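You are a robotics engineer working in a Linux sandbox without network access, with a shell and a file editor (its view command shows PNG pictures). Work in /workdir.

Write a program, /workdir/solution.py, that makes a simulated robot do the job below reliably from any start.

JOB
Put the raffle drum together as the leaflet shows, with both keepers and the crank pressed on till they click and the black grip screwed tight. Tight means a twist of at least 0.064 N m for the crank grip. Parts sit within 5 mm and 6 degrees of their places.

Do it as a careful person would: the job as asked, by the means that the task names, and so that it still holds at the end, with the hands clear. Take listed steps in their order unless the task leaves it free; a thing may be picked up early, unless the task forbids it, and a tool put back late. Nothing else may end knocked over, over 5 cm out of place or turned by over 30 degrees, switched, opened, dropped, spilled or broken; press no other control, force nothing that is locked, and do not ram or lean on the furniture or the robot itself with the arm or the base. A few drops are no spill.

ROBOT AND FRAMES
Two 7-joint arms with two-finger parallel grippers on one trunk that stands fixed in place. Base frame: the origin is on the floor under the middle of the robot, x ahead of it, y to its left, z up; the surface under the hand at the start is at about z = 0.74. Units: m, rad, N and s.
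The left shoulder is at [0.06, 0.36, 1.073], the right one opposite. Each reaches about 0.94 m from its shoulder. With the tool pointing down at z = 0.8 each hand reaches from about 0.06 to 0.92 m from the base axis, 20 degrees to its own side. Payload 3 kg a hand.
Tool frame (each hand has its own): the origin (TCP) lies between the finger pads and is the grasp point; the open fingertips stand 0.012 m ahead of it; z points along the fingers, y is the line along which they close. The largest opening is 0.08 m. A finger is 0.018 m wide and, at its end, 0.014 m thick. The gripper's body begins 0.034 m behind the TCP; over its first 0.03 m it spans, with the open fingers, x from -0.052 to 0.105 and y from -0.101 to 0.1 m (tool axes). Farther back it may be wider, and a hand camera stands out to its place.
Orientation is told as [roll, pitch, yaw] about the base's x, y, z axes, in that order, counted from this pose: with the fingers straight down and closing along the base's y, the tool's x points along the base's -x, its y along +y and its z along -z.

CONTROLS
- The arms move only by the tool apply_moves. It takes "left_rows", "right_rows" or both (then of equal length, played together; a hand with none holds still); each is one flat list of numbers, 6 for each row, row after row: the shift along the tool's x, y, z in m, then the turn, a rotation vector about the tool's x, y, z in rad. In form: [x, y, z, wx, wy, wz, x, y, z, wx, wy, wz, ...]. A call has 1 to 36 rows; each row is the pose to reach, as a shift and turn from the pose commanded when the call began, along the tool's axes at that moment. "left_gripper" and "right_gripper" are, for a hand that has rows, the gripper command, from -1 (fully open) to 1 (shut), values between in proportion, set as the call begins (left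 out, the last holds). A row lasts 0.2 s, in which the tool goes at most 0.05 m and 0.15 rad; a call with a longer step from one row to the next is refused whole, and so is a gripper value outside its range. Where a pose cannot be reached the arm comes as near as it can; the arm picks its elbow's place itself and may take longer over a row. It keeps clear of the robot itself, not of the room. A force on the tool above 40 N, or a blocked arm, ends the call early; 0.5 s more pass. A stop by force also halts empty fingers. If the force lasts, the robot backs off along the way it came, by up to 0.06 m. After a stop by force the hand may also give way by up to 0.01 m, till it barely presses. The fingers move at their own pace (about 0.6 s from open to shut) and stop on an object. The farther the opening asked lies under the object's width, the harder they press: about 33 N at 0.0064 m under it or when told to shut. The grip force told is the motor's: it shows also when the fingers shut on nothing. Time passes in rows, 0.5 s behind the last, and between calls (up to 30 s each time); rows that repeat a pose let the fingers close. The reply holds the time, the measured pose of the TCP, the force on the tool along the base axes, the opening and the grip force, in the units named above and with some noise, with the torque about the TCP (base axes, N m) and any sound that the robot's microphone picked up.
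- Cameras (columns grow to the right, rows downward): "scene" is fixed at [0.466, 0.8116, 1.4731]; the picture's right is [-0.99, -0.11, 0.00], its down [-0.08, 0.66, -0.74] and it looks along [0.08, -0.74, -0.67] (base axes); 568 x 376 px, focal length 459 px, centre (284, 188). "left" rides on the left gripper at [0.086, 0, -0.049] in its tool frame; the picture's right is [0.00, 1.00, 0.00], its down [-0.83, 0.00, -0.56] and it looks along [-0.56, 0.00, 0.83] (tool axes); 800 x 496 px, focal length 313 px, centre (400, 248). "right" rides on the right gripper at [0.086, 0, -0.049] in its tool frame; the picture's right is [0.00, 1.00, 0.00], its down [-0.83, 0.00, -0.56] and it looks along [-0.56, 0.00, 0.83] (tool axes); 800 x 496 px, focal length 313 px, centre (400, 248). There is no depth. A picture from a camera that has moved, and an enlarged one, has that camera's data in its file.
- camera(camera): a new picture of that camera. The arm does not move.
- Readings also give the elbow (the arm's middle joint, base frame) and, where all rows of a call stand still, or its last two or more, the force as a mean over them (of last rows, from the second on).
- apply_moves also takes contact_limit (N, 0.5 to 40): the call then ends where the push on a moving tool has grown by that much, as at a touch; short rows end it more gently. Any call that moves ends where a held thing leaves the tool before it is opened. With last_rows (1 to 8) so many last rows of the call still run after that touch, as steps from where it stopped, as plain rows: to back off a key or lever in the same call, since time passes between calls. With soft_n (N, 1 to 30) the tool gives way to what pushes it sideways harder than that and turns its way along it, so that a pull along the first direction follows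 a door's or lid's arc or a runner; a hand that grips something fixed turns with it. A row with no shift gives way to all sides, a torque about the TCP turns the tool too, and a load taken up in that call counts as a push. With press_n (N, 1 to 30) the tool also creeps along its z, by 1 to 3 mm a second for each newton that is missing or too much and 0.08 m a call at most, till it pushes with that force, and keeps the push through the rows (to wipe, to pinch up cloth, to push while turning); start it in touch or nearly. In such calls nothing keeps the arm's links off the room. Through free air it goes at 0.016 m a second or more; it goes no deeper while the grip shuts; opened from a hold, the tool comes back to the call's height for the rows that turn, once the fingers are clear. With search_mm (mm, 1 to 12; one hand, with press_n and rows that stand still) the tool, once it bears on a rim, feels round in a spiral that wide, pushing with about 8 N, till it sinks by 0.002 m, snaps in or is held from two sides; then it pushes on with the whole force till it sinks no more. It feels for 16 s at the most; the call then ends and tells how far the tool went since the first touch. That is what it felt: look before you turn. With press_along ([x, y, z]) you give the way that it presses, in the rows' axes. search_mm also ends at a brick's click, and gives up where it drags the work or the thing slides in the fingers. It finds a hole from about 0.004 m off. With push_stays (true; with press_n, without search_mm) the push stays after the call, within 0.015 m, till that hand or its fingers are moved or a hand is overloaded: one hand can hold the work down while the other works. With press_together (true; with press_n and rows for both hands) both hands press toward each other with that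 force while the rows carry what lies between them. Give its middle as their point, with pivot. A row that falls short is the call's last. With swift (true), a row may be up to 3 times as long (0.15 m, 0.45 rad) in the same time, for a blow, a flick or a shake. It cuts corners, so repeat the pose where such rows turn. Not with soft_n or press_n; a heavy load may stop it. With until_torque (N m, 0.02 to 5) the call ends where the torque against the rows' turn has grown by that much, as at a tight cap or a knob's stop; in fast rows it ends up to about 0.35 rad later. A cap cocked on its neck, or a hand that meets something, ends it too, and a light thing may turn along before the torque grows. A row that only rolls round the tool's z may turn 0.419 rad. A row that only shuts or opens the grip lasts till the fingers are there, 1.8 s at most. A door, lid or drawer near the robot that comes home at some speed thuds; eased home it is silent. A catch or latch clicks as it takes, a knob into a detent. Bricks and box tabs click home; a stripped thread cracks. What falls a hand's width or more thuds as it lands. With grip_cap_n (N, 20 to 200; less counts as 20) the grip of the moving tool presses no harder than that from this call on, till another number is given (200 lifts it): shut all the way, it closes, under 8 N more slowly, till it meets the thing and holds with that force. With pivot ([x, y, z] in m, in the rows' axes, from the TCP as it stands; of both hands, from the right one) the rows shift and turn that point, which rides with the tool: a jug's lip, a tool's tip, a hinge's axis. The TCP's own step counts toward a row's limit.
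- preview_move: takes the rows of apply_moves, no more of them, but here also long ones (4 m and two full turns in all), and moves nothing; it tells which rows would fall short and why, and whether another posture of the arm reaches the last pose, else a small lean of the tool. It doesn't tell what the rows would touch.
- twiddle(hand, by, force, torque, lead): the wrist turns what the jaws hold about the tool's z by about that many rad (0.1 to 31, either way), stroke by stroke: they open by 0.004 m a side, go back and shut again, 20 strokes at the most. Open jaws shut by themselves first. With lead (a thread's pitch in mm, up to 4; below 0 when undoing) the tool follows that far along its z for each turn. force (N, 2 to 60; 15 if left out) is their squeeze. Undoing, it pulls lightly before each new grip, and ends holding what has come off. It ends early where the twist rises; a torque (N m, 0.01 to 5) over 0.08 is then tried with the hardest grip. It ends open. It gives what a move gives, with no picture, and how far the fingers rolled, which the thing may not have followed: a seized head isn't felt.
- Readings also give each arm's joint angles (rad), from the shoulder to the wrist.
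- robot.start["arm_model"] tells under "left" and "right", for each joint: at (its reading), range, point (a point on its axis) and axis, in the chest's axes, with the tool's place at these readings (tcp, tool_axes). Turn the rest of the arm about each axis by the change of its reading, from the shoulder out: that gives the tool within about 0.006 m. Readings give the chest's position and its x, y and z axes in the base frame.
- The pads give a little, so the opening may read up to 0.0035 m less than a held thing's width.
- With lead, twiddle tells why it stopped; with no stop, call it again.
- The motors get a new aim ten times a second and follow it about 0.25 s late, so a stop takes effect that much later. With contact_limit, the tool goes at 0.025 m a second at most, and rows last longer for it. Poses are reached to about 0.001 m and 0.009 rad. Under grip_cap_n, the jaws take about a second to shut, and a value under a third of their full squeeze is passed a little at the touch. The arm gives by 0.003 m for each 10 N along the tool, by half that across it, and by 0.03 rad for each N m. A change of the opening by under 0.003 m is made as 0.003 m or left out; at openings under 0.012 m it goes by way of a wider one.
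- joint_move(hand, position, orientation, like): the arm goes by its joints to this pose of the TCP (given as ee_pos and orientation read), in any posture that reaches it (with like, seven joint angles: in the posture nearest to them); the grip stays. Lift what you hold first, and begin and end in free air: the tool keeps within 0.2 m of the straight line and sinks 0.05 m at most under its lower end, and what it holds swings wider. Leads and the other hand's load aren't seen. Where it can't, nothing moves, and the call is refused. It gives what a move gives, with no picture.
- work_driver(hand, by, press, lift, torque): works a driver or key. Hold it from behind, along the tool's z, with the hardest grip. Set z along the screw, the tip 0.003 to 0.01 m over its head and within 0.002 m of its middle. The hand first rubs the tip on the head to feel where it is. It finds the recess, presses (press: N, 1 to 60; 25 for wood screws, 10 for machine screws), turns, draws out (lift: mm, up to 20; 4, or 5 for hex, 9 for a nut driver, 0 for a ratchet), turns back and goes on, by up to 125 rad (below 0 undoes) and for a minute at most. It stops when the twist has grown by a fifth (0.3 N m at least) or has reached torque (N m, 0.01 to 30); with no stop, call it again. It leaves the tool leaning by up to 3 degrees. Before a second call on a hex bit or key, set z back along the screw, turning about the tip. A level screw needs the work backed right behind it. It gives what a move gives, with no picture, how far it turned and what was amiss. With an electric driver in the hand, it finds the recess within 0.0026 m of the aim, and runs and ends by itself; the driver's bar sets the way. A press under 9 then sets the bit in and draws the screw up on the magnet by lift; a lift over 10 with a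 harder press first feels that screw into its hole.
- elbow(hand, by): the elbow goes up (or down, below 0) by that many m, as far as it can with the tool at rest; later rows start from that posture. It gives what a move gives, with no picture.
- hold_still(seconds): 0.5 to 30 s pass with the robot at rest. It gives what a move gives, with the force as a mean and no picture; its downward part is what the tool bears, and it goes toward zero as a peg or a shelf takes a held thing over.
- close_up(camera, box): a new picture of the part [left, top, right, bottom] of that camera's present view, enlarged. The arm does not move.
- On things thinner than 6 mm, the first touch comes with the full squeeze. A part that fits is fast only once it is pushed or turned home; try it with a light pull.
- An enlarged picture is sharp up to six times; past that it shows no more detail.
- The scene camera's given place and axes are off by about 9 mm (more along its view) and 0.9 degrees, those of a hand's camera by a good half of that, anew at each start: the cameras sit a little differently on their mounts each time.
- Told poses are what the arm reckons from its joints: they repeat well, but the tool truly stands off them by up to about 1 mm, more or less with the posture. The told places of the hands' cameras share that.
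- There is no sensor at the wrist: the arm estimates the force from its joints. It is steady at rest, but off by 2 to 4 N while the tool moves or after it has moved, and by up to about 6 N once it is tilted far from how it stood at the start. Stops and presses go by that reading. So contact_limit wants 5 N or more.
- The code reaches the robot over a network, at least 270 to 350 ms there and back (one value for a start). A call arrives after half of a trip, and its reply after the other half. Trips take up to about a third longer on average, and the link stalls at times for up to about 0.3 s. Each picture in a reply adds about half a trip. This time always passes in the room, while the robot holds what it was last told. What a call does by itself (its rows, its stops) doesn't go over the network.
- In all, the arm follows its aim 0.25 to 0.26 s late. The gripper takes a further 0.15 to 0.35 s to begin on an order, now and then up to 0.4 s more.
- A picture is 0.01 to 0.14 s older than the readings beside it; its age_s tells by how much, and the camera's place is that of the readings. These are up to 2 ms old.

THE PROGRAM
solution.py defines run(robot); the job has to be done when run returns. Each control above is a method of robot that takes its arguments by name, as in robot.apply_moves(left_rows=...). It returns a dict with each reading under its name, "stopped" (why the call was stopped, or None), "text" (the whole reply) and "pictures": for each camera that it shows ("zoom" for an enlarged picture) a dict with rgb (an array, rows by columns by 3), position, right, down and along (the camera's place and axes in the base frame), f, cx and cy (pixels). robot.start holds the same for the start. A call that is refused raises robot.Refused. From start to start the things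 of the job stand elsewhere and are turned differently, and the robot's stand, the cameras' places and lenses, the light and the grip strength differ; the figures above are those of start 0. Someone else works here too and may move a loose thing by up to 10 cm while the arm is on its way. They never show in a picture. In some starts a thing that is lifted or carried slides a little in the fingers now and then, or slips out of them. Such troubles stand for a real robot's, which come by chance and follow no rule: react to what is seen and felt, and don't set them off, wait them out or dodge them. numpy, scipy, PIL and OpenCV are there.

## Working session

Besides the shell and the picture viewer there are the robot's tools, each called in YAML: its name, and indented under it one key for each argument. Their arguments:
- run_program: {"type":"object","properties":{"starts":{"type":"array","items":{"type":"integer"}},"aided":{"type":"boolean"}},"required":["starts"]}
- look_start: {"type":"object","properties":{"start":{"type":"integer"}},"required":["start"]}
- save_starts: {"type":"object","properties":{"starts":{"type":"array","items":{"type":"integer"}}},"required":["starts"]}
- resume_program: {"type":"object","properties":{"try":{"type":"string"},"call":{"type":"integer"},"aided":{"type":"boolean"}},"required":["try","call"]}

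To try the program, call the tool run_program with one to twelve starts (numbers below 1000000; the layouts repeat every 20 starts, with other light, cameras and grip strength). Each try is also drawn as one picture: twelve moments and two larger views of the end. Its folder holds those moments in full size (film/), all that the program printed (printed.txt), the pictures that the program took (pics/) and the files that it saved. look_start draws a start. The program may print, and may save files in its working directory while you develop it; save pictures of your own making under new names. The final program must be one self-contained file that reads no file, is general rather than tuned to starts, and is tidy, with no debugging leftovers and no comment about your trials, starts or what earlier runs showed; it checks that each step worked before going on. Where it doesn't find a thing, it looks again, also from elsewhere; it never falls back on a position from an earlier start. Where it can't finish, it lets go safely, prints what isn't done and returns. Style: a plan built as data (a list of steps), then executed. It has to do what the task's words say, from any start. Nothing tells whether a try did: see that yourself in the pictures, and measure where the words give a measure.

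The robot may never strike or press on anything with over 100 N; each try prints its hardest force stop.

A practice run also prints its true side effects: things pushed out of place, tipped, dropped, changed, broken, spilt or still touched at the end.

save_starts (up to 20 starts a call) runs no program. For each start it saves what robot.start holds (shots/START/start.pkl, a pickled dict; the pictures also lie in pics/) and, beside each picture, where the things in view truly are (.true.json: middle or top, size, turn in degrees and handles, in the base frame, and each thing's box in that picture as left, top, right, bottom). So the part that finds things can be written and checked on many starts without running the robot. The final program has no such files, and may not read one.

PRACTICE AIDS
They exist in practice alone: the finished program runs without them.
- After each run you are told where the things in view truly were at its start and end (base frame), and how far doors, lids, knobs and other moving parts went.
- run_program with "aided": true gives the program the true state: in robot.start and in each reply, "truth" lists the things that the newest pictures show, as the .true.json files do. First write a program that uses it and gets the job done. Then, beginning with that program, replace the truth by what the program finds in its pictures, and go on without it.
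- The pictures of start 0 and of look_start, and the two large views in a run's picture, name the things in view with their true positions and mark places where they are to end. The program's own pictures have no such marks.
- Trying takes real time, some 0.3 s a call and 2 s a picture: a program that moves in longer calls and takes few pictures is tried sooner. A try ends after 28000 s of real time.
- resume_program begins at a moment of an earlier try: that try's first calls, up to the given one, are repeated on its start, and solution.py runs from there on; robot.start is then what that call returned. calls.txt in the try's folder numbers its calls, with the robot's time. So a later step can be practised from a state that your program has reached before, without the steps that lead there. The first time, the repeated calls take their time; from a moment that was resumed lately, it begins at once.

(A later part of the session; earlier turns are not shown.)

```bash
cd /workdir && ls -la . dev runs && wc -l dev/*.py && nproc && free -g
```

```text
.:
total 68
drwxr-xr-x  8 agent agent  4096 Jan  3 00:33 .
drwxr-xr-x 22 root  root   4096 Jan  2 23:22 ..
drwxr-xr-x  2 agent agent  4096 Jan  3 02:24 __pycache__
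drwxr-xr-x  2 agent agent  4096 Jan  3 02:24 dev
drwxr-xr-x  2 agent agent  4096 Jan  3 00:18 pics
drwxr-xr-x 44 agent agent  4096 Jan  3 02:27 runs
drwxr-xr-x 22 agent agent  4096 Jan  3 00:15 shots
-rw-r--r--  1 agent agent 27009 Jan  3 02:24 solution.py
drwxr-xr-x  3 agent agent  4096 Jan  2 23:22 start0
-rw-r--r--  1 agent agent   569 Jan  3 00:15 tab.py

dev:
total 160
drwxr-xr-x 2 agent agent 4096 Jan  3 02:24 .
drwxr-xr-x 8 agent agent 4096 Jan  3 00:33 ..
-rwxr-xr-x 1 agent agent  100 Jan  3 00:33 build.sh
-rw-r--r-- 1 agent agent 5422 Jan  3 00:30 cal005.pk
-rw-r--r-- 1 agent agent 1461 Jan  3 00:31 fix005.pk
-rw-r--r-- 1 agent agent 2325 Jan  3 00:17 lib0.py
-rw-r--r-- 1 agent agent 5957 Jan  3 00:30 m1_geom.py
-rw-r--r-- 1 agent agent 3081 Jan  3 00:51 m2_parts.py
-rw-r--r-- 1 agent agent 6667 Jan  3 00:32 m3_vision.py
-rw-r--r-- 1 agent agent 4199 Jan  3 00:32 m4_arm.py
-rw-r--r-- 1 agent agent  674 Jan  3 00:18 mont.py
-rw-r--r-- 1 agent agent  772 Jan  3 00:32 t1.py
-rw-r--r-- 1 agent agent  528 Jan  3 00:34 t2.py
-rw-r--r-- 1 agent agent  588 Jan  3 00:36 t3.py
-rw-r--r-- 1 agent agent 1620 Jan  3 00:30 t_cal.py
-rw-r--r-- 1 agent agent 5100 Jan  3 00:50 t_dim.py
-rw-r--r-- 1 agent agent 3883 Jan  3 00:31 t_pad.py
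-rw-r--r-- 1 agent agent  840 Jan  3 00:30 t_res.py
-rw-r--r-- 1 agent agent 1187 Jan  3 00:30 tools.py
-rw-r--r-- 1 agent agent 2523 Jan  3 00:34 x1.py
-rw-r--r-- 1 agent agent 1125 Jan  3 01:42 x10.py
-rw-r--r-- 1 agent agent  509 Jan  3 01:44 x11.py
-rw-r--r-- 1 agent agent  913 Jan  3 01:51 x12.py
-rw-r--r-- 1 agent agent  524 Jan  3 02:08 x13.py
-rw-r--r-- 1 agent agent  333 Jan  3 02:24 x14.py
-rw-r--r-- 1 agent agent  764 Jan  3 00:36 x2.py
-rw-r--r-- 1 agent agent 1006 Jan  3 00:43 x3.py
-rw-r--r-- 1 agent agent 3108 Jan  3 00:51 x4.py
-rw-r--r-- 1 agent agent 1213 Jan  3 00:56 x5.py
-rw-r--r-- 1 agent agent 1107 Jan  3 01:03 x6.py
-rw-r--r-- 1 agent agent 2504 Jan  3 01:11 x7.py
-rw-r--r-- 1 agent agent 1896 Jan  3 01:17 x8.py
-rw-r--r-- 1 agent agent 2287 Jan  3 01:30 x9.py
-rw-r--r-- 1 agent agent 6772 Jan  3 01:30 x_lib.py

runs:
total 176
drwxr-xr-x 44 agent agent 4096 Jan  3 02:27 .
drwxr-xr-x  8 agent agent 4096 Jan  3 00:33 ..
drwxr-xr-x  4 agent agent 4096 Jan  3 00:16 002_start0
drwxr-xr-x  4 agent agent 4096 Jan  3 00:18 003_start0
drwxr-xr-x  4 agent agent 4096 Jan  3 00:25 004_start0
drwxr-xr-x  4 agent agent 4096 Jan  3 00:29 005_start0
drwxr-xr-x  4 agent agent 4096 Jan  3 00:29 005_start1
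drwxr-xr-x  4 agent agent 4096 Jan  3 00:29 005_start2
drwxr-xr-x  4 agent agent 4096 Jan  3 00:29 005_start3
drwxr-xr-x  4 agent agent 4096 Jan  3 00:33 006_start1
drwxr-xr-x  4 agent agent 4096 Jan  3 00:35 007_start1
drwxr-xr-x  3 agent agent 4096 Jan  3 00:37 008_start1
drwxr-xr-x  4 agent agent 4096 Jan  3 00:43 009_start1
drwxr-xr-x  4 agent agent 4096 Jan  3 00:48 010_start1
drwxr-xr-x  4 agent agent 4096 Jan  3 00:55 011_start1
drwxr-xr-x  4 agent agent 4096 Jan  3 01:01 012_start1
drwxr-xr-x  4 agent agent 4096 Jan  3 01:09 013_start1
drwxr-xr-x  4 agent agent 4096 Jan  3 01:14 014_start1
drwxr-xr-x  4 agent agent 4096 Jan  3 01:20 015_start1
drwxr-xr-x  4 agent agent 4096 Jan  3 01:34 016_start1
drwxr-xr-x  4 agent agent 4096 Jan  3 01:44 017_start1
drwxr-xr-x  4 agent agent 4096 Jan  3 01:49 018_start1
drwxr-xr-x  4 agent agent 4096 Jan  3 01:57 019_start1
drwxr-xr-x  3 agent agent 4096 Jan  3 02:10 020_start1
drwxr-xr-x  4 agent agent 4096 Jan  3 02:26 021_start20
drwxr-xr-x  4 agent agent 4096 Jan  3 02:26 021_start21
drwxr-xr-x  4 agent agent 4096 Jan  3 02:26 021_start22
drwxr-xr-x  4 agent agent 4096 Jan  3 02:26 021_start23
drwxr-xr-x  4 agent agent 4096 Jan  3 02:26 021_start24
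drwxr-xr-x  4 agent agent 4096 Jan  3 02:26 021_start25
drwxr-xr-x  4 agent agent 4096 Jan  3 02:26 021_start26
drwxr-xr-x  4 agent agent 4096 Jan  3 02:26 021_start27
drwxr-xr-x  4 agent agent 4096 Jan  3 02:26 021_start28
drwxr-xr-x  4 agent agent 4096 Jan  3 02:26 021_start29
drwxr-xr-x  4 agent agent 4096 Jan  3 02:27 022_start30
drwxr-xr-x  4 agent agent 4096 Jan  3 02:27 022_start31
drwxr-xr-x  4 agent agent 4096 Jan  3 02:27 022_start32
drwxr-xr-x  4 agent agent 4096 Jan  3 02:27 022_start33
drwxr-xr-x  4 agent agent 4096 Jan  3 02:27 022_start34
drwxr-xr-x  4 agent agent 4096 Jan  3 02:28 022_start35
drwxr-xr-x  4 agent agent 4096 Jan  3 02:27 022_start36
drwxr-xr-x  4 agent agent 4096 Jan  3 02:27 022_start37
drwxr-xr-x  4 agent agent 4096 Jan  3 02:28 022_start38
drwxr-xr-x  4 agent agent 4096 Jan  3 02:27 022_start39
   49 dev/lib0.py
  162 dev/m1_geom.py
   52 dev/m2_parts.py
  143 dev/m3_vision.py
   82 dev/m4_arm.py
   12 dev/mont.py
   14 dev/t1.py
    9 dev/t2.py
    9 dev/t3.py
   32 dev/t_cal.py
   69 dev/t_dim.py
   66 dev/t_pad.py
   17 dev/t_res.py
   21 dev/tools.py
   43 dev/x1.py
   17 dev/x10.py
   10 dev/x11.py
   13 dev/x12.py
    7 dev/x13.py
    7 dev/x14.py
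   18 dev/x2.py
   19 dev/x3.py
   47 dev/x4.py
   19 dev/x5.py
   18 dev/x6.py
   34 dev/x7.py
   27 dev/x8.py
   31 dev/x9.py
   93 dev/x_lib.py
 1140 total
2
               total        used        free      shared  buff/cache   available
Mem:               3           0           3           0           0           3
Swap:              0           0           0
```

```bash
cd /workdir && cat dev/m1_geom.py dev/m2_parts.py
```

```text
import itertools
from dataclasses import dataclass, field

import cv2
import numpy as np
from scipy.spatial import ConvexHull
from scipy.spatial.transform import Rotation

MM = 0.001
DEG = np.pi / 180
X, Y, Z = np.eye(3)


# ---------------------------------------------------------------- poses and solids

def unit(v):
    v = np.asarray(v, float)
    return v / np.maximum(np.linalg.norm(v, axis=-1, keepdims=True), 1e-12)


def wrap(angle, period=2 * np.pi):
    return (angle + period / 2) % period - period / 2


def pose(position=(0, 0, 0), turn=(0, 0, 0)):
    """A 4x4 pose from a position and a rotation vector or matrix."""
    T = np.eye(4)
    T[:3, :3] = turn if np.ndim(turn) == 2 else Rotation.from_rotvec(turn).as_matrix()
    T[:3, 3] = position
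    return T


def frame(position, z, x):
    """The pose with the given z axis whose x axis is nearest to the given one."""
    z = unit(z)
    y = unit(np.cross(z, x))
    return pose(position, np.c_[np.cross(y, z), y, z])


def spin(axis, angle):
    return pose(turn=np.asarray(axis, float) * angle)


def inv(T):
    return pose(-T[:3, :3].T @ T[:3, 3], T[:3, :3].T)


def apply(T, points):
    return np.asarray(points, float) @ T[:3, :3].T + T[:3, 3]


def twist(T):
    return np.r_[T[:3, 3], Rotation.from_matrix(T[:3, :3]).as_rotvec()]


def gap(A, B):
    """Distance and angle between two poses."""
    d = twist(inv(A) @ B)
    return np.linalg.norm(d[:3]), np.linalg.norm(d[3:])


def blend(A, B, share):
    d = twist(inv(A) @ B) * share
    return A @ pose(d[:3], d[3:])


def heading(v):
    return np.arctan2(v[1], v[0])


class Convex:
    """A convex piece of one colour, given by its corners in mm."""

    def __init__(self, corners, colour=None):
        self.colour = colour
        self.corners = np.asarray(corners, float) * MM
        hull = ConvexHull(self.corners)
        self.triangles = self.corners[hull.simplices]
        self.planes = np.unique(hull.equations.round(6) + 0.0, axis=0)
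        self.edges = []
        for i, (simplex, others) in enumerate(zip(hull.simplices, hull.neighbors)):
            for k, j in enumerate(others):
                n1, n2 = hull.equations[[i, j], :3]
                if i < j and n1 @ n2 < 0.99999:
                    self.edges.append((*self.corners[np.delete(simplex, k)], n1, n2))

    def distance(self, points):
        return (points @ self.planes[:, :3].T + self.planes[:, 3]).max(-1)

    def blocks(self, eye, points, grow):
        """Which sight lines from the eye to the points pass through the piece."""
        at_eye = self.planes[:, :3] @ eye + self.planes[:, 3] - grow
        rate = (points - eye) @ self.planes[:, :3].T
        rate[np.abs(rate) < 1e-12] = 1e-12
        t = -at_eye / rate
        enter = np.where(rate < 0, t, 0).max(1).clip(min=0)
        return enter < np.where(rate > 0, t, 1).min(1).clip(max=1)


def box(xs, ys, zs, colour=None):
    return Convex(list(itertools.product(xs, ys, zs)), colour)


def prism(outline, axis, span, colour=None):
    return Convex([np.insert(np.array(p, float), axis, s) for p in outline for s in span], colour)


def lathe(profile, axis, colour=None, centre=(0, 0), sides=32):
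    """A turned piece from (place along the axis, radius) pairs."""
    angles = np.arange(sides) * 2 * np.pi / sides
    ring = np.c_[np.cos(angles), np.sin(angles)]
    return Convex(np.vstack([np.insert(ring * r + centre, axis, s, axis=1) for s, r in profile]), colour)


def opening(xs, ys, z, up=1):
    """The four rim edges of a rectangular hole in a face normal to z."""
    corners = np.array([(xs[0], ys[0], z), (xs[1], ys[0], z), (xs[1], ys[1], z), (xs[0], ys[1], z)]) * MM
    return [(a, b, Z * up, Z * up) for a, b in zip(corners, np.roll(corners, -1, 0))]


class Solid:
    """A union of convex pieces, with points along its edges for fitting it to pictures."""

    def __init__(self, pieces, rims=(), spacing=1.0):
        self.pieces = pieces
        self.corners = np.vstack([p.corners for p in pieces] + [rim[0] for rim in rims])
        self.centre = (self.corners.min(0) + self.corners.max(0)) / 2
        self.radius = np.linalg.norm(self.corners - self.centre, axis=1).max()
        blocks = []
        for owner, edges in [(p, p.edges) for p in pieces] + [(None, rims)] * bool(rims):
            rows = []
            for a, b, n1, n2 in edges:
                count = max(1, round(np.linalg.norm(b - a) / (spacing * MM)))
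                along = (np.arange(count)[:, None] + 0.5) / count
                rows.append(np.c_[a + along * (b - a), np.tile(np.r_[unit(b - a), n1, n2], (count, 1))])
            rows = np.vstack(rows)
            at, n1, n2 = rows[:, :3], rows[:, 6:9], rows[:, 9:]
            seam = np.zeros(len(rows), bool)
            cos = np.sum(n1 * n2, 1, keepdims=True)
            for other in pieces:
                if owner is not None and other is not owner:
                    for n, m in ((n1, n2), (n2, n1)):
                        seam |= other.distance(at + 0.05 * MM * (n - unit(m - cos * n))) < 0
            blocks.append(rows[~seam])
        self.at, self.along, self.n1, self.n2 = np.split(np.vstack(blocks), 4, axis=1)
        cos = np.sum(self.n1 * self.n2, 1)
        self.sharp = (cos < 0.8) | (cos > 0.999999)

    def hides(self, eye, points, grow):
        hidden = np.zeros(len(points), bool)
        for piece in self.pieces:
            hidden |= piece.blocks(eye, points, grow)
        return hidden

    def seen_edges(self, eye):
        """Edge points in sight of the eye, their directions, and which of them are outline."""
        sight = unit(eye - self.at)
        c1, c2 = np.sum(sight * self.n1, 1), np.sum(sight * self.n2, 1)
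        outline = (c1 > 0) != (c2 > 0)
        chosen = np.flatnonzero(outline | (self.sharp & (np.minimum(c1, c2) > 0.12)))
        chosen = chosen[~self.hides(eye, self.at[chosen], -0.03 * MM)]
        return self.at[chosen], self.along[chosen], outline[chosen]


# ---------------------------------------------------------------- the kit (drawn in mm)

def mirrored(outline):
    return [outline, [(-a, b) for a, b in outline]]


BASE = Solid([box((-125, 125), (-75, 75), (2, 26), "brown")],
             opening((-98.5, -85.7), (-10.4, 30.4), 26) + opening((85.7, 98.5), (-10.4, 30.4), 26)
             + opening((-60.8, 60.8), (-61.6, -54.5), 26), spacing=3)
POST = Solid([prism(outline, 0, (-6, 6), "pine") for outline in [
    [(-18.5, -19), (18.5, -19), (20, -17.5), (20, 0), (-20, 0), (-20, -17.5)],
    [(-27, 0), (27, 0), (15, 96), (-15, 96)],
    *mirrored([(4.5, 96), (15, 96), (15, 124), (6.8, 124), (4.5, 120)])]], spacing=1.5)

SIGN = Solid([prism(sum(mirrored([(60, 0), (60, 32), (57, 35.9), (51, 38.8), (42, 41.6), (30, 43.8), (15, 45.3),
                                  (0, 45.8)]), []), 1, (-3, 3), "yellow")], spacing=1.5)
REST = Solid([box((-30, 30), (-18, 18), (0, 13.5), "pine")], spacing=1.5)
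HEXAGON = np.array([(np.cos(a), np.sin(a)) for a in np.arange(6) * 60 * DEG])
DRUM = Solid([prism(HEXAGON * 63.1, 0, (-60, -56), "red"), prism(HEXAGON * 63.1, 0, (56, 60), "red"),
              prism(HEXAGON * 61.5, 0, (-56, 56)),
              lathe([(-85, 11), (-60, 11)], 0, "yellow"), lathe([(60, 11), (85, 11)], 0, "yellow"),
              lathe([(-103, 4), (-85, 4)], 0), lathe([(85, 4), (103, 4)], 0),
              box((103, 120), (-2.8, 2.8), (-2.8, 2.8))], spacing=1.5)
KEEPER = Solid([box((-8.85, 8.85), (-17.85, 17.85), (0, 16), "yellow")], spacing=0.6)
CRANK = Solid([lathe([(0, 10), (18, 10)], 2, "yellow"), box((-6.2, 6.2), (-63.7, -7), (0, 9), "yellow"),
               lathe([(9, 2.9), (19.2, 2.9), (20, 2.1)], 2, centre=(0, -55))],
              opening((-3.3, 3.3), (-3.3, 3.3), 18), spacing=0.8)
GRIP_PROFILE = [(0, 9.8), (11, 9.9), (15, 10.45), (25, 12.5), (34.5, 12.5), (39.7, 9)]
GRIP = Solid([lathe(pair, 2, "black", sides=48) for pair in zip(GRIP_PROFILE, GRIP_PROFILE[1:])])


def pad_outline(side):
    corners = np.array([
        (-7.62, 7.92, -7.21), (-8.41, -0.01, -6.63), (-8.23, -0.16, -0.29), (-8.23, 1.4, 1.99),
        (-8.45, -0.08, 4.41), (-8.15, -0.03, 7.99), (-5.72, -0.15, 10.24), (-2.65, 0.11, 11.21),
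        (0.84, 0.75, 10.19), (2.92, -0.26, 10.57), (6.31, -0.09, 10.53), (6.85, 10.36, 10.22),
        (9.18, 9.31, 7.17), (9.28, 9.26, -7.03), (9.56, 7.9, -7.21)])
    corners = (corners + (0, 40, 0)) * (1, side, 1) * MM
    return [(a, b, X, X) for a, b in zip(corners, np.roll(corners, -1, 0))]


OPEN_PADS = Solid([], pad_outline(1) + pad_outline(-1), spacing=0.4)
FINGER = Solid([box((-9, 9), (0, 14.5), (-7, 11.5)),
                prism([(7.5, -7), (16, -7), (26.5, -23), (26.5, -35), (11, -35)], 0, (-10.5, 10.5))], spacing=9)
PALM = Solid([
    Convex([(x * sx, y * sy, z) for x, y, z in [(20, 101, -34), (32, 104, -100)]
            for sx in (-1, 1) for sy in (-1, 1)]),
    box((-53, -27), (-19, 19), (-88, -50)),
    prism([(112, -73), (96, -49), (70, -64), (87, -90)], 1, (-21, 21)),
    prism([(80, -70), (85, -85), (30, -105), (30, -90)], 1, (-8, 8))], spacing=50)
```

```bash
cd /workdir && cat dev/m3_vision.py dev/m4_arm.py
```

```text
# ---------------------------------------------------------------- fitting solids to pictures

MOUNT = pose((0.086, 0, -0.049), np.c_[Y, unit([-0.8268, 0, -0.5625]), unit([-0.5625, 0, 0.8268])])


class View:
    """A picture and the camera that took it; `fix` corrects the camera's told place."""

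    def __init__(self, picture, fix=np.eye(4), screens=()):
        self.rgb = cv2.GaussianBlur(np.asarray(picture["rgb"], np.float32), (0, 0), 0.8)
        self.f = float(picture["f"])
        self.middle = np.array([picture["cx"], picture["cy"]]) - 0.5
        self.size = np.array(self.rgb.shape[1::-1])
        self.told = frame(picture["position"], picture["along"], picture["right"])
        self.fix = fix
        self.screens = list(screens)

    @property
    def camera(self):
        return self.told @ self.fix

    @property
    def tool(self):
        return self.told @ inv(MOUNT)

    def project(self, points):
        local = apply(inv(self.camera), points)
        return self.f * local[..., :2] / np.maximum(local[..., 2:], 1e-3) + self.middle

    def inside(self, pixels, border=0):
        return np.all((pixels >= border) & (pixels <= self.size - 1 - border), axis=-1)

    def on_level(self, pixels, z):
        pixels = np.atleast_2d(pixels)
        rays = np.c_[(pixels - self.middle) / self.f, np.ones(len(pixels))] @ self.camera[:3, :3].T
        eye = self.camera[:3, 3]
        return eye + rays * ((z - eye[2]) / np.minimum(rays[:, 2], -1e-3))[:, None]

    def sample(self, pixels):
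        return cv2.remap(self.rgb, pixels.astype(np.float32), None, cv2.INTER_LINEAR,
                         borderMode=cv2.BORDER_REPLICATE)

    def hidden(self, points, grow=1 * MM):
        out = np.zeros(len(points), bool)
        for solid, T in self.screens:
            back = inv(T)
            out |= solid.hides(apply(back, self.camera[:3, 3]), apply(back, points), grow)
        return out


class Matches:
    """For the edge points of a solid in one view, the picture's edges within `reach` pixels."""

    def __init__(self, view, solid, T, reach, most=450):
        self.view = view
        at, along, outline = solid.seen_edges(apply(inv(T), view.camera[:3, 3]))
        points = apply(T, at)
        pixels = view.project(points)
        tangent = view.project(apply(T, at + 0.1 * MM * along)) - pixels
        keep = np.flatnonzero(view.inside(pixels, 4) & ~view.hidden(points))
        self.share = len(keep) / max(len(at), 1)
        keep = keep[np.unique(np.linspace(0, len(keep) - 1, min(most, len(keep))).astype(int))]
        self.at, self.outline, pixels, tangent = at[keep], outline[keep], pixels[keep], unit(tangent[keep])
        self.normal = tangent[:, ::-1] * (1, -1)
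        self.places = self.strength = np.zeros((0, 3))
        if not len(keep):
            return
        steps = np.arange(-reach - 2, reach + 3)
        grid = pixels[:, None] + steps[:, None] * self.normal[:, None]
        profile = sum(view.sample(grid + k * tangent[:, None]) for k in (-2, 0, 2)) / 3
        profile *= 10 / np.sqrt(profile.mean(1, keepdims=True) + 10)
        slope = np.linalg.norm(profile[:, 2:] - profile[:, :-2], axis=2) / 2
        left, mid, right = slope[:, :-2], slope[:, 1:-1], slope[:, 2:]
        peak = (mid >= left) & (mid > right) & (mid > np.maximum(2.0, 0.25 * mid.max(1, keepdims=True)))
        offset = steps[2:-2] + 0.5 * (left - right) / np.minimum(left - 2 * mid + right, -1e-6)
        best = np.argsort(-mid * peak, axis=1)[:, :3]
        self.strength = np.take_along_axis(mid * peak, best, 1)
        self.places = np.where(self.strength > 0, np.take_along_axis(offset, best, 1), 1e4)
        self.places += np.sum(pixels * self.normal, 1, keepdims=True)

    def misses(self, T):
        """Pixel distances to the nearest edges, their weights, and their rates by pose and camera."""
        view = self.view
        to_camera = inv(view.camera) @ T
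        p = apply(to_camera, self.at)
        flat = p[:, :2] / p[:, 2:]
        all_misses = np.sum((view.f * flat + view.middle) * self.normal, 1, keepdims=True) - self.places
        nearest = np.abs(all_misses).argmin(1)[:, None]
        miss = np.take_along_axis(all_misses, nearest, 1)[:, 0]
        strength = np.take_along_axis(self.strength, nearest, 1)[:, 0]
        rate = np.c_[self.normal, -np.sum(self.normal * flat, 1)] * view.f / p[:, 2:]
        own = rate @ to_camera[:3, :3]
        weight = np.minimum(strength / 10, 1) * np.where(self.outline, 1, 0.6)
        return miss, weight, np.c_[own, np.cross(self.at, own)], -np.c_[rate, np.cross(p, rate)]


def trust(miss, width):
    return (1 - np.minimum((miss / width) ** 2, 1)) ** 2


@dataclass
class Fit:
    T: np.ndarray
    score: float
    share: float


def fit(solid, guess, views, slack, reach=4 * MM, fine=0.4 * MM):
    """Moves a solid till its edges lie on the pictures' edges.

    `slack` is how far (m, rad; the solid's own axes) the guess may be off. The score is the share
    of the edge points that found an edge."""
    T = guess
    stiffness = np.diag(1 / np.square(slack))
    scales = [v.f / max(np.linalg.norm(apply(T, solid.centre) - v.camera[:3, 3]), 0.03) for v in views]
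    rounds = max(2, int(np.ceil(np.log(reach / fine) / np.log(1.7))) + 1)
    for width in [*np.geomspace(reach, fine, rounds), fine]:
        widths = [max(width * s, 2.0) for s in scales]
        matches = [Matches(v, solid, T, int(w + 2)) for v, w in zip(views, widths)]
        for _ in range(3):
            H, g = stiffness.copy(), stiffness @ twist(inv(guess) @ T)
            for m, w in zip(matches, widths):
                miss, weight, J, _ = m.misses(T)
                weight = weight * trust(miss, w * 1.2) / (2 + 0.3 * w) ** 2
                H += J.T @ (J * weight[:, None])
                g += J.T @ (miss * weight)
            step = -np.linalg.solve(H, g)
            T = T @ pose(step[:3], step[3:])
    hits = np.concatenate([np.abs(m.misses(T)[0]) < 0.75 * w for m, w in zip(matches, widths)])
    return Fit(T, float(hits.mean()) if len(hits) > 15 else 0.0, max(m.share for m in matches))


def locate_camera(pictures, fix, reach):
    """Corrects a hand camera's place on its mount from the outlines of the open pads."""
    views = [View(p, fix) for p in pictures]
    for view in views:
        view.told = MOUNT
    shifts = itertools.product((-1, 0, 1), repeat=3) if reach > 3 * MM else [(0, 0, 0)]
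    best = max((fit(OPEN_PADS, pose(MOUNT[:3, :3] @ (np.array(s) * (1, 1, 2) * reach)), views,
                    [0.01] * 6, reach, 0.2 * MM) for s in shifts), key=lambda f: f.score)
    return inv(MOUNT) @ inv(best.T) @ MOUNT @ fix, best.score


# ---------------------------------------------------------------- the arms

def turns(axis, angles):
    """Rotation matrices about the y (1) or z (2) axis."""
    c, s = np.cos(angles), np.sin(angles)
    R = np.zeros(np.shape(angles) + (3, 3))
    i, j = (axis + 1) % 3, (axis + 2) % 3
    R[..., axis, axis] = 1
    R[..., i, i] = R[..., j, j] = c
    R[..., i, j], R[..., j, i] = -s, s
    return R


class Kinematics:
    """An arm whose joints turn about z, y, z, y, z, y, z when it stands straight up."""

    AXES = (2, 1, 2, 1, 2, 1, 2)

    def __init__(self, model, chest):
        points, axes = np.array(model["point"] + [model["tcp"]]), unit(model["axis"])
        for i, angle in enumerate(model["at"]):
            R = Rotation.from_rotvec(-angle * axes[i]).as_matrix()
            points[i + 1:] = (points[i + 1:] - points[i]) @ R.T + points[i]
            axes[i + 1:] = axes[i + 1:] @ R.T
        self.signs = np.sign(axes[range(7), self.AXES])
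        self.shoulder = points[0] + chest
        self.upper, self.fore, self.hand = (np.diff(points[[0, 3, 5, 7]], axis=0)) * (1, 0, 1)
        self.low, self.high = np.array(model["range"]).T

    def links(self, q):
        """The poses of upper arm, forearm, wrist and tool."""
        R = list(itertools.accumulate([turns(a, v) for a, v in zip(self.AXES, q * self.signs)], np.matmul))
        elbow = self.shoulder + R[2] @ self.upper
        wrist = elbow + R[3] @ self.fore
        return pose(elbow, R[3]), pose(wrist, R[4]), pose(wrist + R[5] @ self.hand, R[6])

    def tool(self, q):
        return self.links(q)[2]

    def balls(self, q):
        """Centres and radii of balls that enclose the arm behind the gripper."""
        elbow, wrist, tool = self.links(q)
        balls = [(elbow, (0, 0.035, 0), 0.075), (elbow, (0, -0.035, 0), 0.075)]
        balls += [(wrist, (0, 0, z), 0.062) for z in (-0.3, -0.22, 0)]
        balls += [(wrist, (0, side * y, z), r) for side in (-1, 1)
                  for y, z, r in ((0.075, 0, 0.055), (0.08, -0.07, 0.04), (0.06, -0.14, 0.04))]
        balls += [(tool, (0, 0, z), 0.052) for z in (-0.13, -0.17, -0.21, -0.24)]
        balls += [(tool, (0.045, side * 0.045, -0.125), 0.03) for side in (-1, 1)]
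        return np.array([apply(T, c) for T, c, _ in balls]), np.array([r for _, _, r in balls])

    def leeway(self, q):
        """How far (rad) postures are from the joints' ends and from the stretched arm."""
        return np.minimum(np.minimum(q - self.low, self.high - q).min(-1), (q[..., 3] - 0.55) * 0.7)

    def postures(self, T, leeway=0.05):
        """Joint angles that put the tool at T, sampled over the last joint's range."""
        q7 = np.tile(np.arange(self.low[6], self.high[6], 0.02) * self.signs[6], 2)
        branch = np.repeat([1, -1], len(q7) // 2)
        R6 = T[:3, :3] @ turns(2, -q7)
        reach = T[:3, 3] - R6 @ self.hand - self.shoulder
        l1, l2 = np.linalg.norm(self.upper), np.linalg.norm(self.fore)
        with np.errstate(invalid="ignore"):
            bend = np.arccos((np.sum(reach ** 2, 1) - l1 ** 2 - l2 ** 2) / (2 * l1 * l2))
            q4 = bend + np.arctan2(*self.upper[::2]) - np.arctan2(*self.fore[::2])
            a = turns(1, -q4) @ self.upper + self.fore
            b = np.einsum("nji,nj->ni", R6, reach)
            q6 = branch * np.arccos(a[:, 2] / np.hypot(b[:, 0], b[:, 2])) - np.arctan2(b[:, 0], b[:, 2])
        c = np.einsum("nij,nj->ni", turns(1, q6), b)
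        q5 = np.arctan2(a[:, 1], a[:, 0]) - np.arctan2(c[:, 1], c[:, 0])
        R3 = R6 @ turns(1, -q6) @ turns(2, -q5) @ turns(1, -q4)
        q = np.vstack([np.c_[np.arctan2(s * R3[:, 1, 2], s * R3[:, 0, 2]), s * np.arccos(R3[:, 2, 2].clip(-1, 1)),
                             np.arctan2(s * R3[:, 2, 1], -s * R3[:, 2, 0]), q4, q5, q6, q7] for s in (1, -1)])
        q = q[~np.isnan(q).any(1)] * self.signs
        middle = (self.low + self.high) / 2
        q = wrap(q - middle) + middle
        return q[self.leeway(q) > leeway]

    def strain(self, q):
        """A cost that favours postures with the elbow up and the joints far from their ends."""
        return 0.25 / (self.leeway(q) + 0.05) + 0.6 * q[..., 2] ** 2 + 0.3 * q[..., 0] ** 2
```

```bash
cd /workdir && cat dev/x_lib.py dev/tools.py dev/mont.py dev/build.sh
```

```text
import pickle,warnings
warnings.filterwarnings('ignore')
np.set_printoptions(precision=2,suppress=True,linewidth=170)
def log(*a):
    with open('log.txt','a') as f: print(*a,file=f)
DOWN=pose(turn=np.diag([-1.,1,-1]))
class XH:
    def __init__(s,rig,name):
        s.rig=rig; s.r=rig.r; s.n=name; s.k=Kinematics(s.r.start.get('arm_model',ARM)[name],s.r.start['chest position']); s.fix=np.eye(4); s.cmd=s.T
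    def get(s,k): return s.rig.last[s.n+'_'+k]
    @property
    def T(s): return pose(s.get('ee_pos'),Rotation.from_euler('xyz',s.get('orientation')).as_matrix())@DOWN
    @property
    def q(s): return np.array(s.get('joint angles'))
    def note(s,tag,r,T=None):
        s.rig.last=r
        if r['stopped']: s.cmd=s.T
        extra=[l for l in r['text'].split('\n') if not l.startswith(('left_','right_','chest','clock')) and 'joints allow' not in l and 'stops so far' not in l]
        log(r['clock'],s.n,tag,'' if T is None else twist(inv(T)@s.T)*1000,'F',s.get('ft_force'),'w',s.get('width'),r['stopped'] or '',extra or '')
        return r
    def line(s,T,step=0.04,hold=0,**kw):
        d=twist(inv(s.cmd)@T); s.cmd=T; n=int(max(1,np.ceil(np.linalg.norm(d[:3])/step),np.ceil(np.linalg.norm(d[3:])/0.14)))
        rows=np.concatenate([d*min(i+1,n)/n for i in range(n+hold)]).tolist()
        return s.note('line',s.r.apply_moves(**{s.n+'_rows':rows},**kw),T)
    def still(s,n=1,**kw):
        T=s.T
        return s.note('still '+str(kw),s.r.apply_moves(**{s.n+'_rows':[0.]*6*n},**kw),T)
    def jaws(s,w,**kw):
        return s.still(1,**{s.n+'_gripper':1-w/0.04},**kw)
    def go(s,T):
        Q=s.k.postures(T); s.goq(Q[np.argmin(s.k.strain(Q)+0.1*np.abs(Q-s.q).sum(1))])
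    def goq(s,q,depth=0):
        if np.abs(q-s.q)[:6].max()>1.0: s.goq((s.q+q)/2,depth); return s.goq(q,depth)
        T=s.k.tool(q)
        try: r=s.r.joint_move(hand=s.n,position=T[:3,3].tolist(),orientation=Rotation.from_matrix((T@DOWN)[:3,:3]).as_euler('xyz').tolist(),like=q.tolist())
        except s.r.Refused as e:
            log('   refused',depth,s.q,q,e)
            if depth>2: raise
            s.goq((s.q+q)/2,depth+1); return s.goq(q,depth+1)
        s.cmd=T; s.note('go',r,T)
        if np.abs(s.q-q).max()>0.05: log('   posture',q,s.q)
    def pic(s,target=None,zoom=1):
        if zoom==1: return s.r.camera(camera=s.n)['pictures'][s.n]
        q=apply(inv(s.T@MOUNT@s.fix),target); w,h=400/zoom,248/zoom
        u=np.clip(400+313.4*q[0]/q[2],w,800-w); v=np.clip(248+313.4*q[1]/q[2],h,496-h)
        return s.r.close_up(camera=s.n,box=[float(x) for x in (u-w,v-h,u+w,v+h)])['pictures']['zoom']
    def view(s,name=None,target=None,zoom=1):
        p=dict(s.pic(target,zoom)); p['fix']=s.fix; p['width']=s.get('width')
        if name: pickle.dump(p,open(name+'.pkl','wb')); cv2.imwrite(name+'.png',p['rgb'][...,::-1])
        v=View(p,s.fix); w=s.get('width')/2
        v.screens=[(FINGER,v.tool@spin(Z,a)@pose((0,w,0))) for a in (0,np.pi)]
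        return v
    def cal(s):
        s.fix,a=locate_camera([s.pic()],np.eye(4),4*MM)
        s.fix,b=locate_camera([s.pic(apply(s.T,(0,y,0.002)),5) for y in (-0.045,0.045)],s.fix,1*MM)
        log('cal',s.n,a,b,repr(twist(s.fix).round(5).tolist()))
class XR:
    def __init__(s,r):
        s.r=r; s.last=r.start; s.L=XH(s,'left'); s.R=XH(s,'right')
    def truth(s,n,k=None):
        t=[t for t in s.last['truth'] if t['name']==n]
        return t if k is None else t[k]
    def tlog(s,n): log('  truth',[(t['centre'],t['yaw'],t['tilt'],t['foot_top_z']) for t in s.truth(n)])
    def flat(s,n,k=0):
        t=s.truth(n,k); return pose([*t['centre'][:2],t['foot_top_z'][0]],Z*t['yaw']*DEG)
def up(T,d): return pose((0,0,d))@T
ARM=None
ARM= {'left': {'at': [0.02129, -0.50807, -0.02496, 2.59426, -0.01396, 1.05488, 0.00611], 'range': [[-2.86234, 2.86234], [-1.72788, 1.72788], [-2.86234, 2.86234], [0.10472, 3.03687], [-2.86234, 2.86234], [-0.57596, 3.12414], [-3.64774, 2.07694]], 'point': [[0.06, 0.36, 0.0], [0.06, 0.36, 0.0], [-0.0937, 0.3633, 0.2761], [-0.0216, 0.3638, 0.3162], [0.3532, 0.3626, 0.1986], [0.3532, 0.3626, 0.1986], [0.4412, 0.362, 0.0917]], 'axis': [[0.0, 0.0, -1.0], [0.0214, 0.9998, 0.0], [0.4863, -0.0104, -0.8737], [-0.0005, 0.9999, -0.0122], [-0.87, 0.0056, 0.4931], [0.0064, 1.0, -0.0001], [-0.0003, 0.0001, 1.0]], 'slides': [False, False, False, False, False, False, False], 'tcp': [0.4412, 0.362, -0.0083], 'tool_axes': [[-1.0, 0.0002, -0.0003], [0.0002, 1.0, -0.0001], [0.0003, -0.0001, -1.0]]}, 'right': {'at': [0.35936, 0.0651, 0.08709, 2.18131, -0.00733, 0.89448, 0.45152], 'range': [[-2.86234, 2.86234], [-1.72788, 1.72788], [-2.86234, 2.86234], [0.10472, 3.03687], [-2.86234, 2.86234], [-0.57596, 3.12414], [-3.64774, 2.07694]], 'point': [[0.06, -0.36, 0.0], [0.06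, -0.36, 0.0], [0.0792, -0.3528, 0.3153], [0.1535, -0.3172, 0.31], [0.4699, -0.1647, 0.1343], [0.4699, -0.1647, 0.1343], [0.5492, -0.1264, 0.0274]], 'axis': [[0.0, 0.0, 1.0], [-0.3516, 0.9361, 0.0], [0.0609, 0.0229, 0.9979], [-0.4315, 0.9021, 0.0057], [0.7025, 0.34, -0.6252], [-0.4357, 0.9001, -0.0001], [0.0008, 0.0003, -1.0]], 'slides': [False, False, False, False, False, False, False], 'tcp': [0.5493, -0.1263, -0.0726], 'tool_axes': [[-1.0, 0.0008, -0.0008], [0.0008, 1.0, 0.0003], [0.0008, 0.0003, -1.0]]}}
FIX1={'left':[0.00269, 0.00041, 0.00234, 0.00568, -0.00697, -0.00413],'right':[-0.00131, 0.00273, -0.00432, -0.00015, -0.00101, -0.00469]}
def rig1(robot):
    g=XR(robot)
    for h in (g.L,g.R): h.fix=pose(FIX1[h.n][:3],FIX1[h.n][3:])
    return g,g.L,g.R
def lookpose(target,az,el,dist,aim=(0,-0.25,1)):
    """tool pose whose camera sees target from azimuth/elevation (deg)"""
    d=np.array([np.cos(az*DEG)*np.cos(el*DEG),np.sin(az*DEG)*np.cos(el*DEG),np.sin(el*DEG)])
    h=np.array([np.cos(az*DEG),np.sin(az*DEG),0])
    C=frame(np.array(target)+d*dist,-d,np.cross(h,Z))@inv(frame((0,0,0),aim,X))
    return C@inv(MOUNT)

def lf(tag,solid,T,views,slack,reach=4*MM):
    f=fit(solid,T,views,slack,reach,0.3*MM); log('  fit',tag,twist(inv(T)@f.T)*1000,round(f.score,2)); return f.T
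FLAT=[.01,.01,.001,.003,.003,.1]
def inhand(h,name,solid,G,slack,zoom=1,at=(0,0,0.015)):
    v=h.view(name,apply(h.T,at),zoom); T=lf('inhand',solid,v.tool@inv(G),[v],slack); v.screens.append((solid,T)); return inv(T)@v.tool,v
def told(h,v,T): return h.T@inv(v.tool)@T
def tilt(a): return np.array([np.sin(a*DEG),0,-np.cos(a*DEG)])
def drumfit(h,D,name):
    v=h.view(name); B=D@pose((0,-0.010,-0.126))
    v.screens+=[(POST,B@pose((s*0.092,0.01,0.026))) for s in (-1,1)]+[(KEEPER,B@pose((s*0.092,0.01,0.139))) for s in (-1,1)]
    f=max((fit(DRUM,D@spin(X,a*DEG),[v],[.002,.001,.001,.1,.005,.01]) for a in range(-10,50,6)),key=lambda f:f.score)
    log('  drum',twist(inv(D)@f.T)*1000,f.score); return told(h,v,f.T)
import pickle,glob,sys,os
for _m in sorted(glob.glob('/workdir/dev/m[0-9]*_*.py')): exec(compile(open(_m).read(),_m,'exec'))
np.set_printoptions(precision=3,suppress=True,linewidth=170)
def load(f): return pickle.load(open(f,'rb'))
def draw(view,items,scale=1,rot=True):
    im=np.ascontiguousarray(view.rgb.clip(0,255).astype(np.uint8)[...,::-1])
    im=cv2.resize(im,None,fx=scale,fy=scale,interpolation=cv2.INTER_CUBIC)
    for solid,T in items:
        m=Matches(view,solid,T,4,most=500)
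        if not len(m.at): continue
        miss=m.misses(T)[0]
        for p,e in zip(view.project(apply(T,m.at)),miss):
            c=((p+0.5)*scale-0.5)
            cv2.circle(im,tuple((c*16).round().astype(int)),14,(0,255,0) if abs(e)<1.5 else (255,0,255),-1,cv2.LINE_AA,4)
    return im[::-1,::-1] if rot else im
def sheet(ims,out,cols=2,scale=1):
    h=max(i.shape[0] for i in ims); w=max(i.shape[1] for i in ims)
    S=np.zeros((h*((len(ims)+cols-1)//cols),w*cols,3),np.uint8)
    for k,i in enumerate(ims): S[(k//cols)*h:(k//cols)*h+i.shape[0],(k%cols)*w:(k%cols)*w+i.shape[1]]=i
    if scale!=1: S=cv2.resize(S,None,fx=scale,fy=scale,interpolation=cv2.INTER_AREA)
    cv2.imwrite(out,S)
import sys
from PIL import Image, ImageDraw
# usage: mont.py out cols scale rot files...
out,cols,scale,rot=sys.argv[1],int(sys.argv[2]),float(sys.argv[3]),int(sys.argv[4]); fs=sys.argv[5:]
ims=[Image.open(f).convert('RGB').rotate(rot) for f in fs]
w=int(max(i.width for i in ims)*scale); h=int(max(i.height for i in ims)*scale)
im=Image.new('RGB',(w*cols,h*((len(fs)+cols-1)//cols)))
d=ImageDraw.Draw(im)
for k,(i,f) in enumerate(zip(ims,fs)):
    im.paste(i.resize((int(i.width*scale),int(i.height*scale)),Image.LANCZOS),((k%cols)*w,(k//cols)*h))
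    d.text(((k%cols)*w+3,(k//cols)*h+3),'/'.join(f.split('/')[-3:]).replace('runs/','')[-48:],fill=(0,255,255))
im.save(out)
#!/bin/bash
cd /workdir; cat dev/m[0-9]*_*.py "$@" > solution.py; python3 -m py_compile solution.py
```

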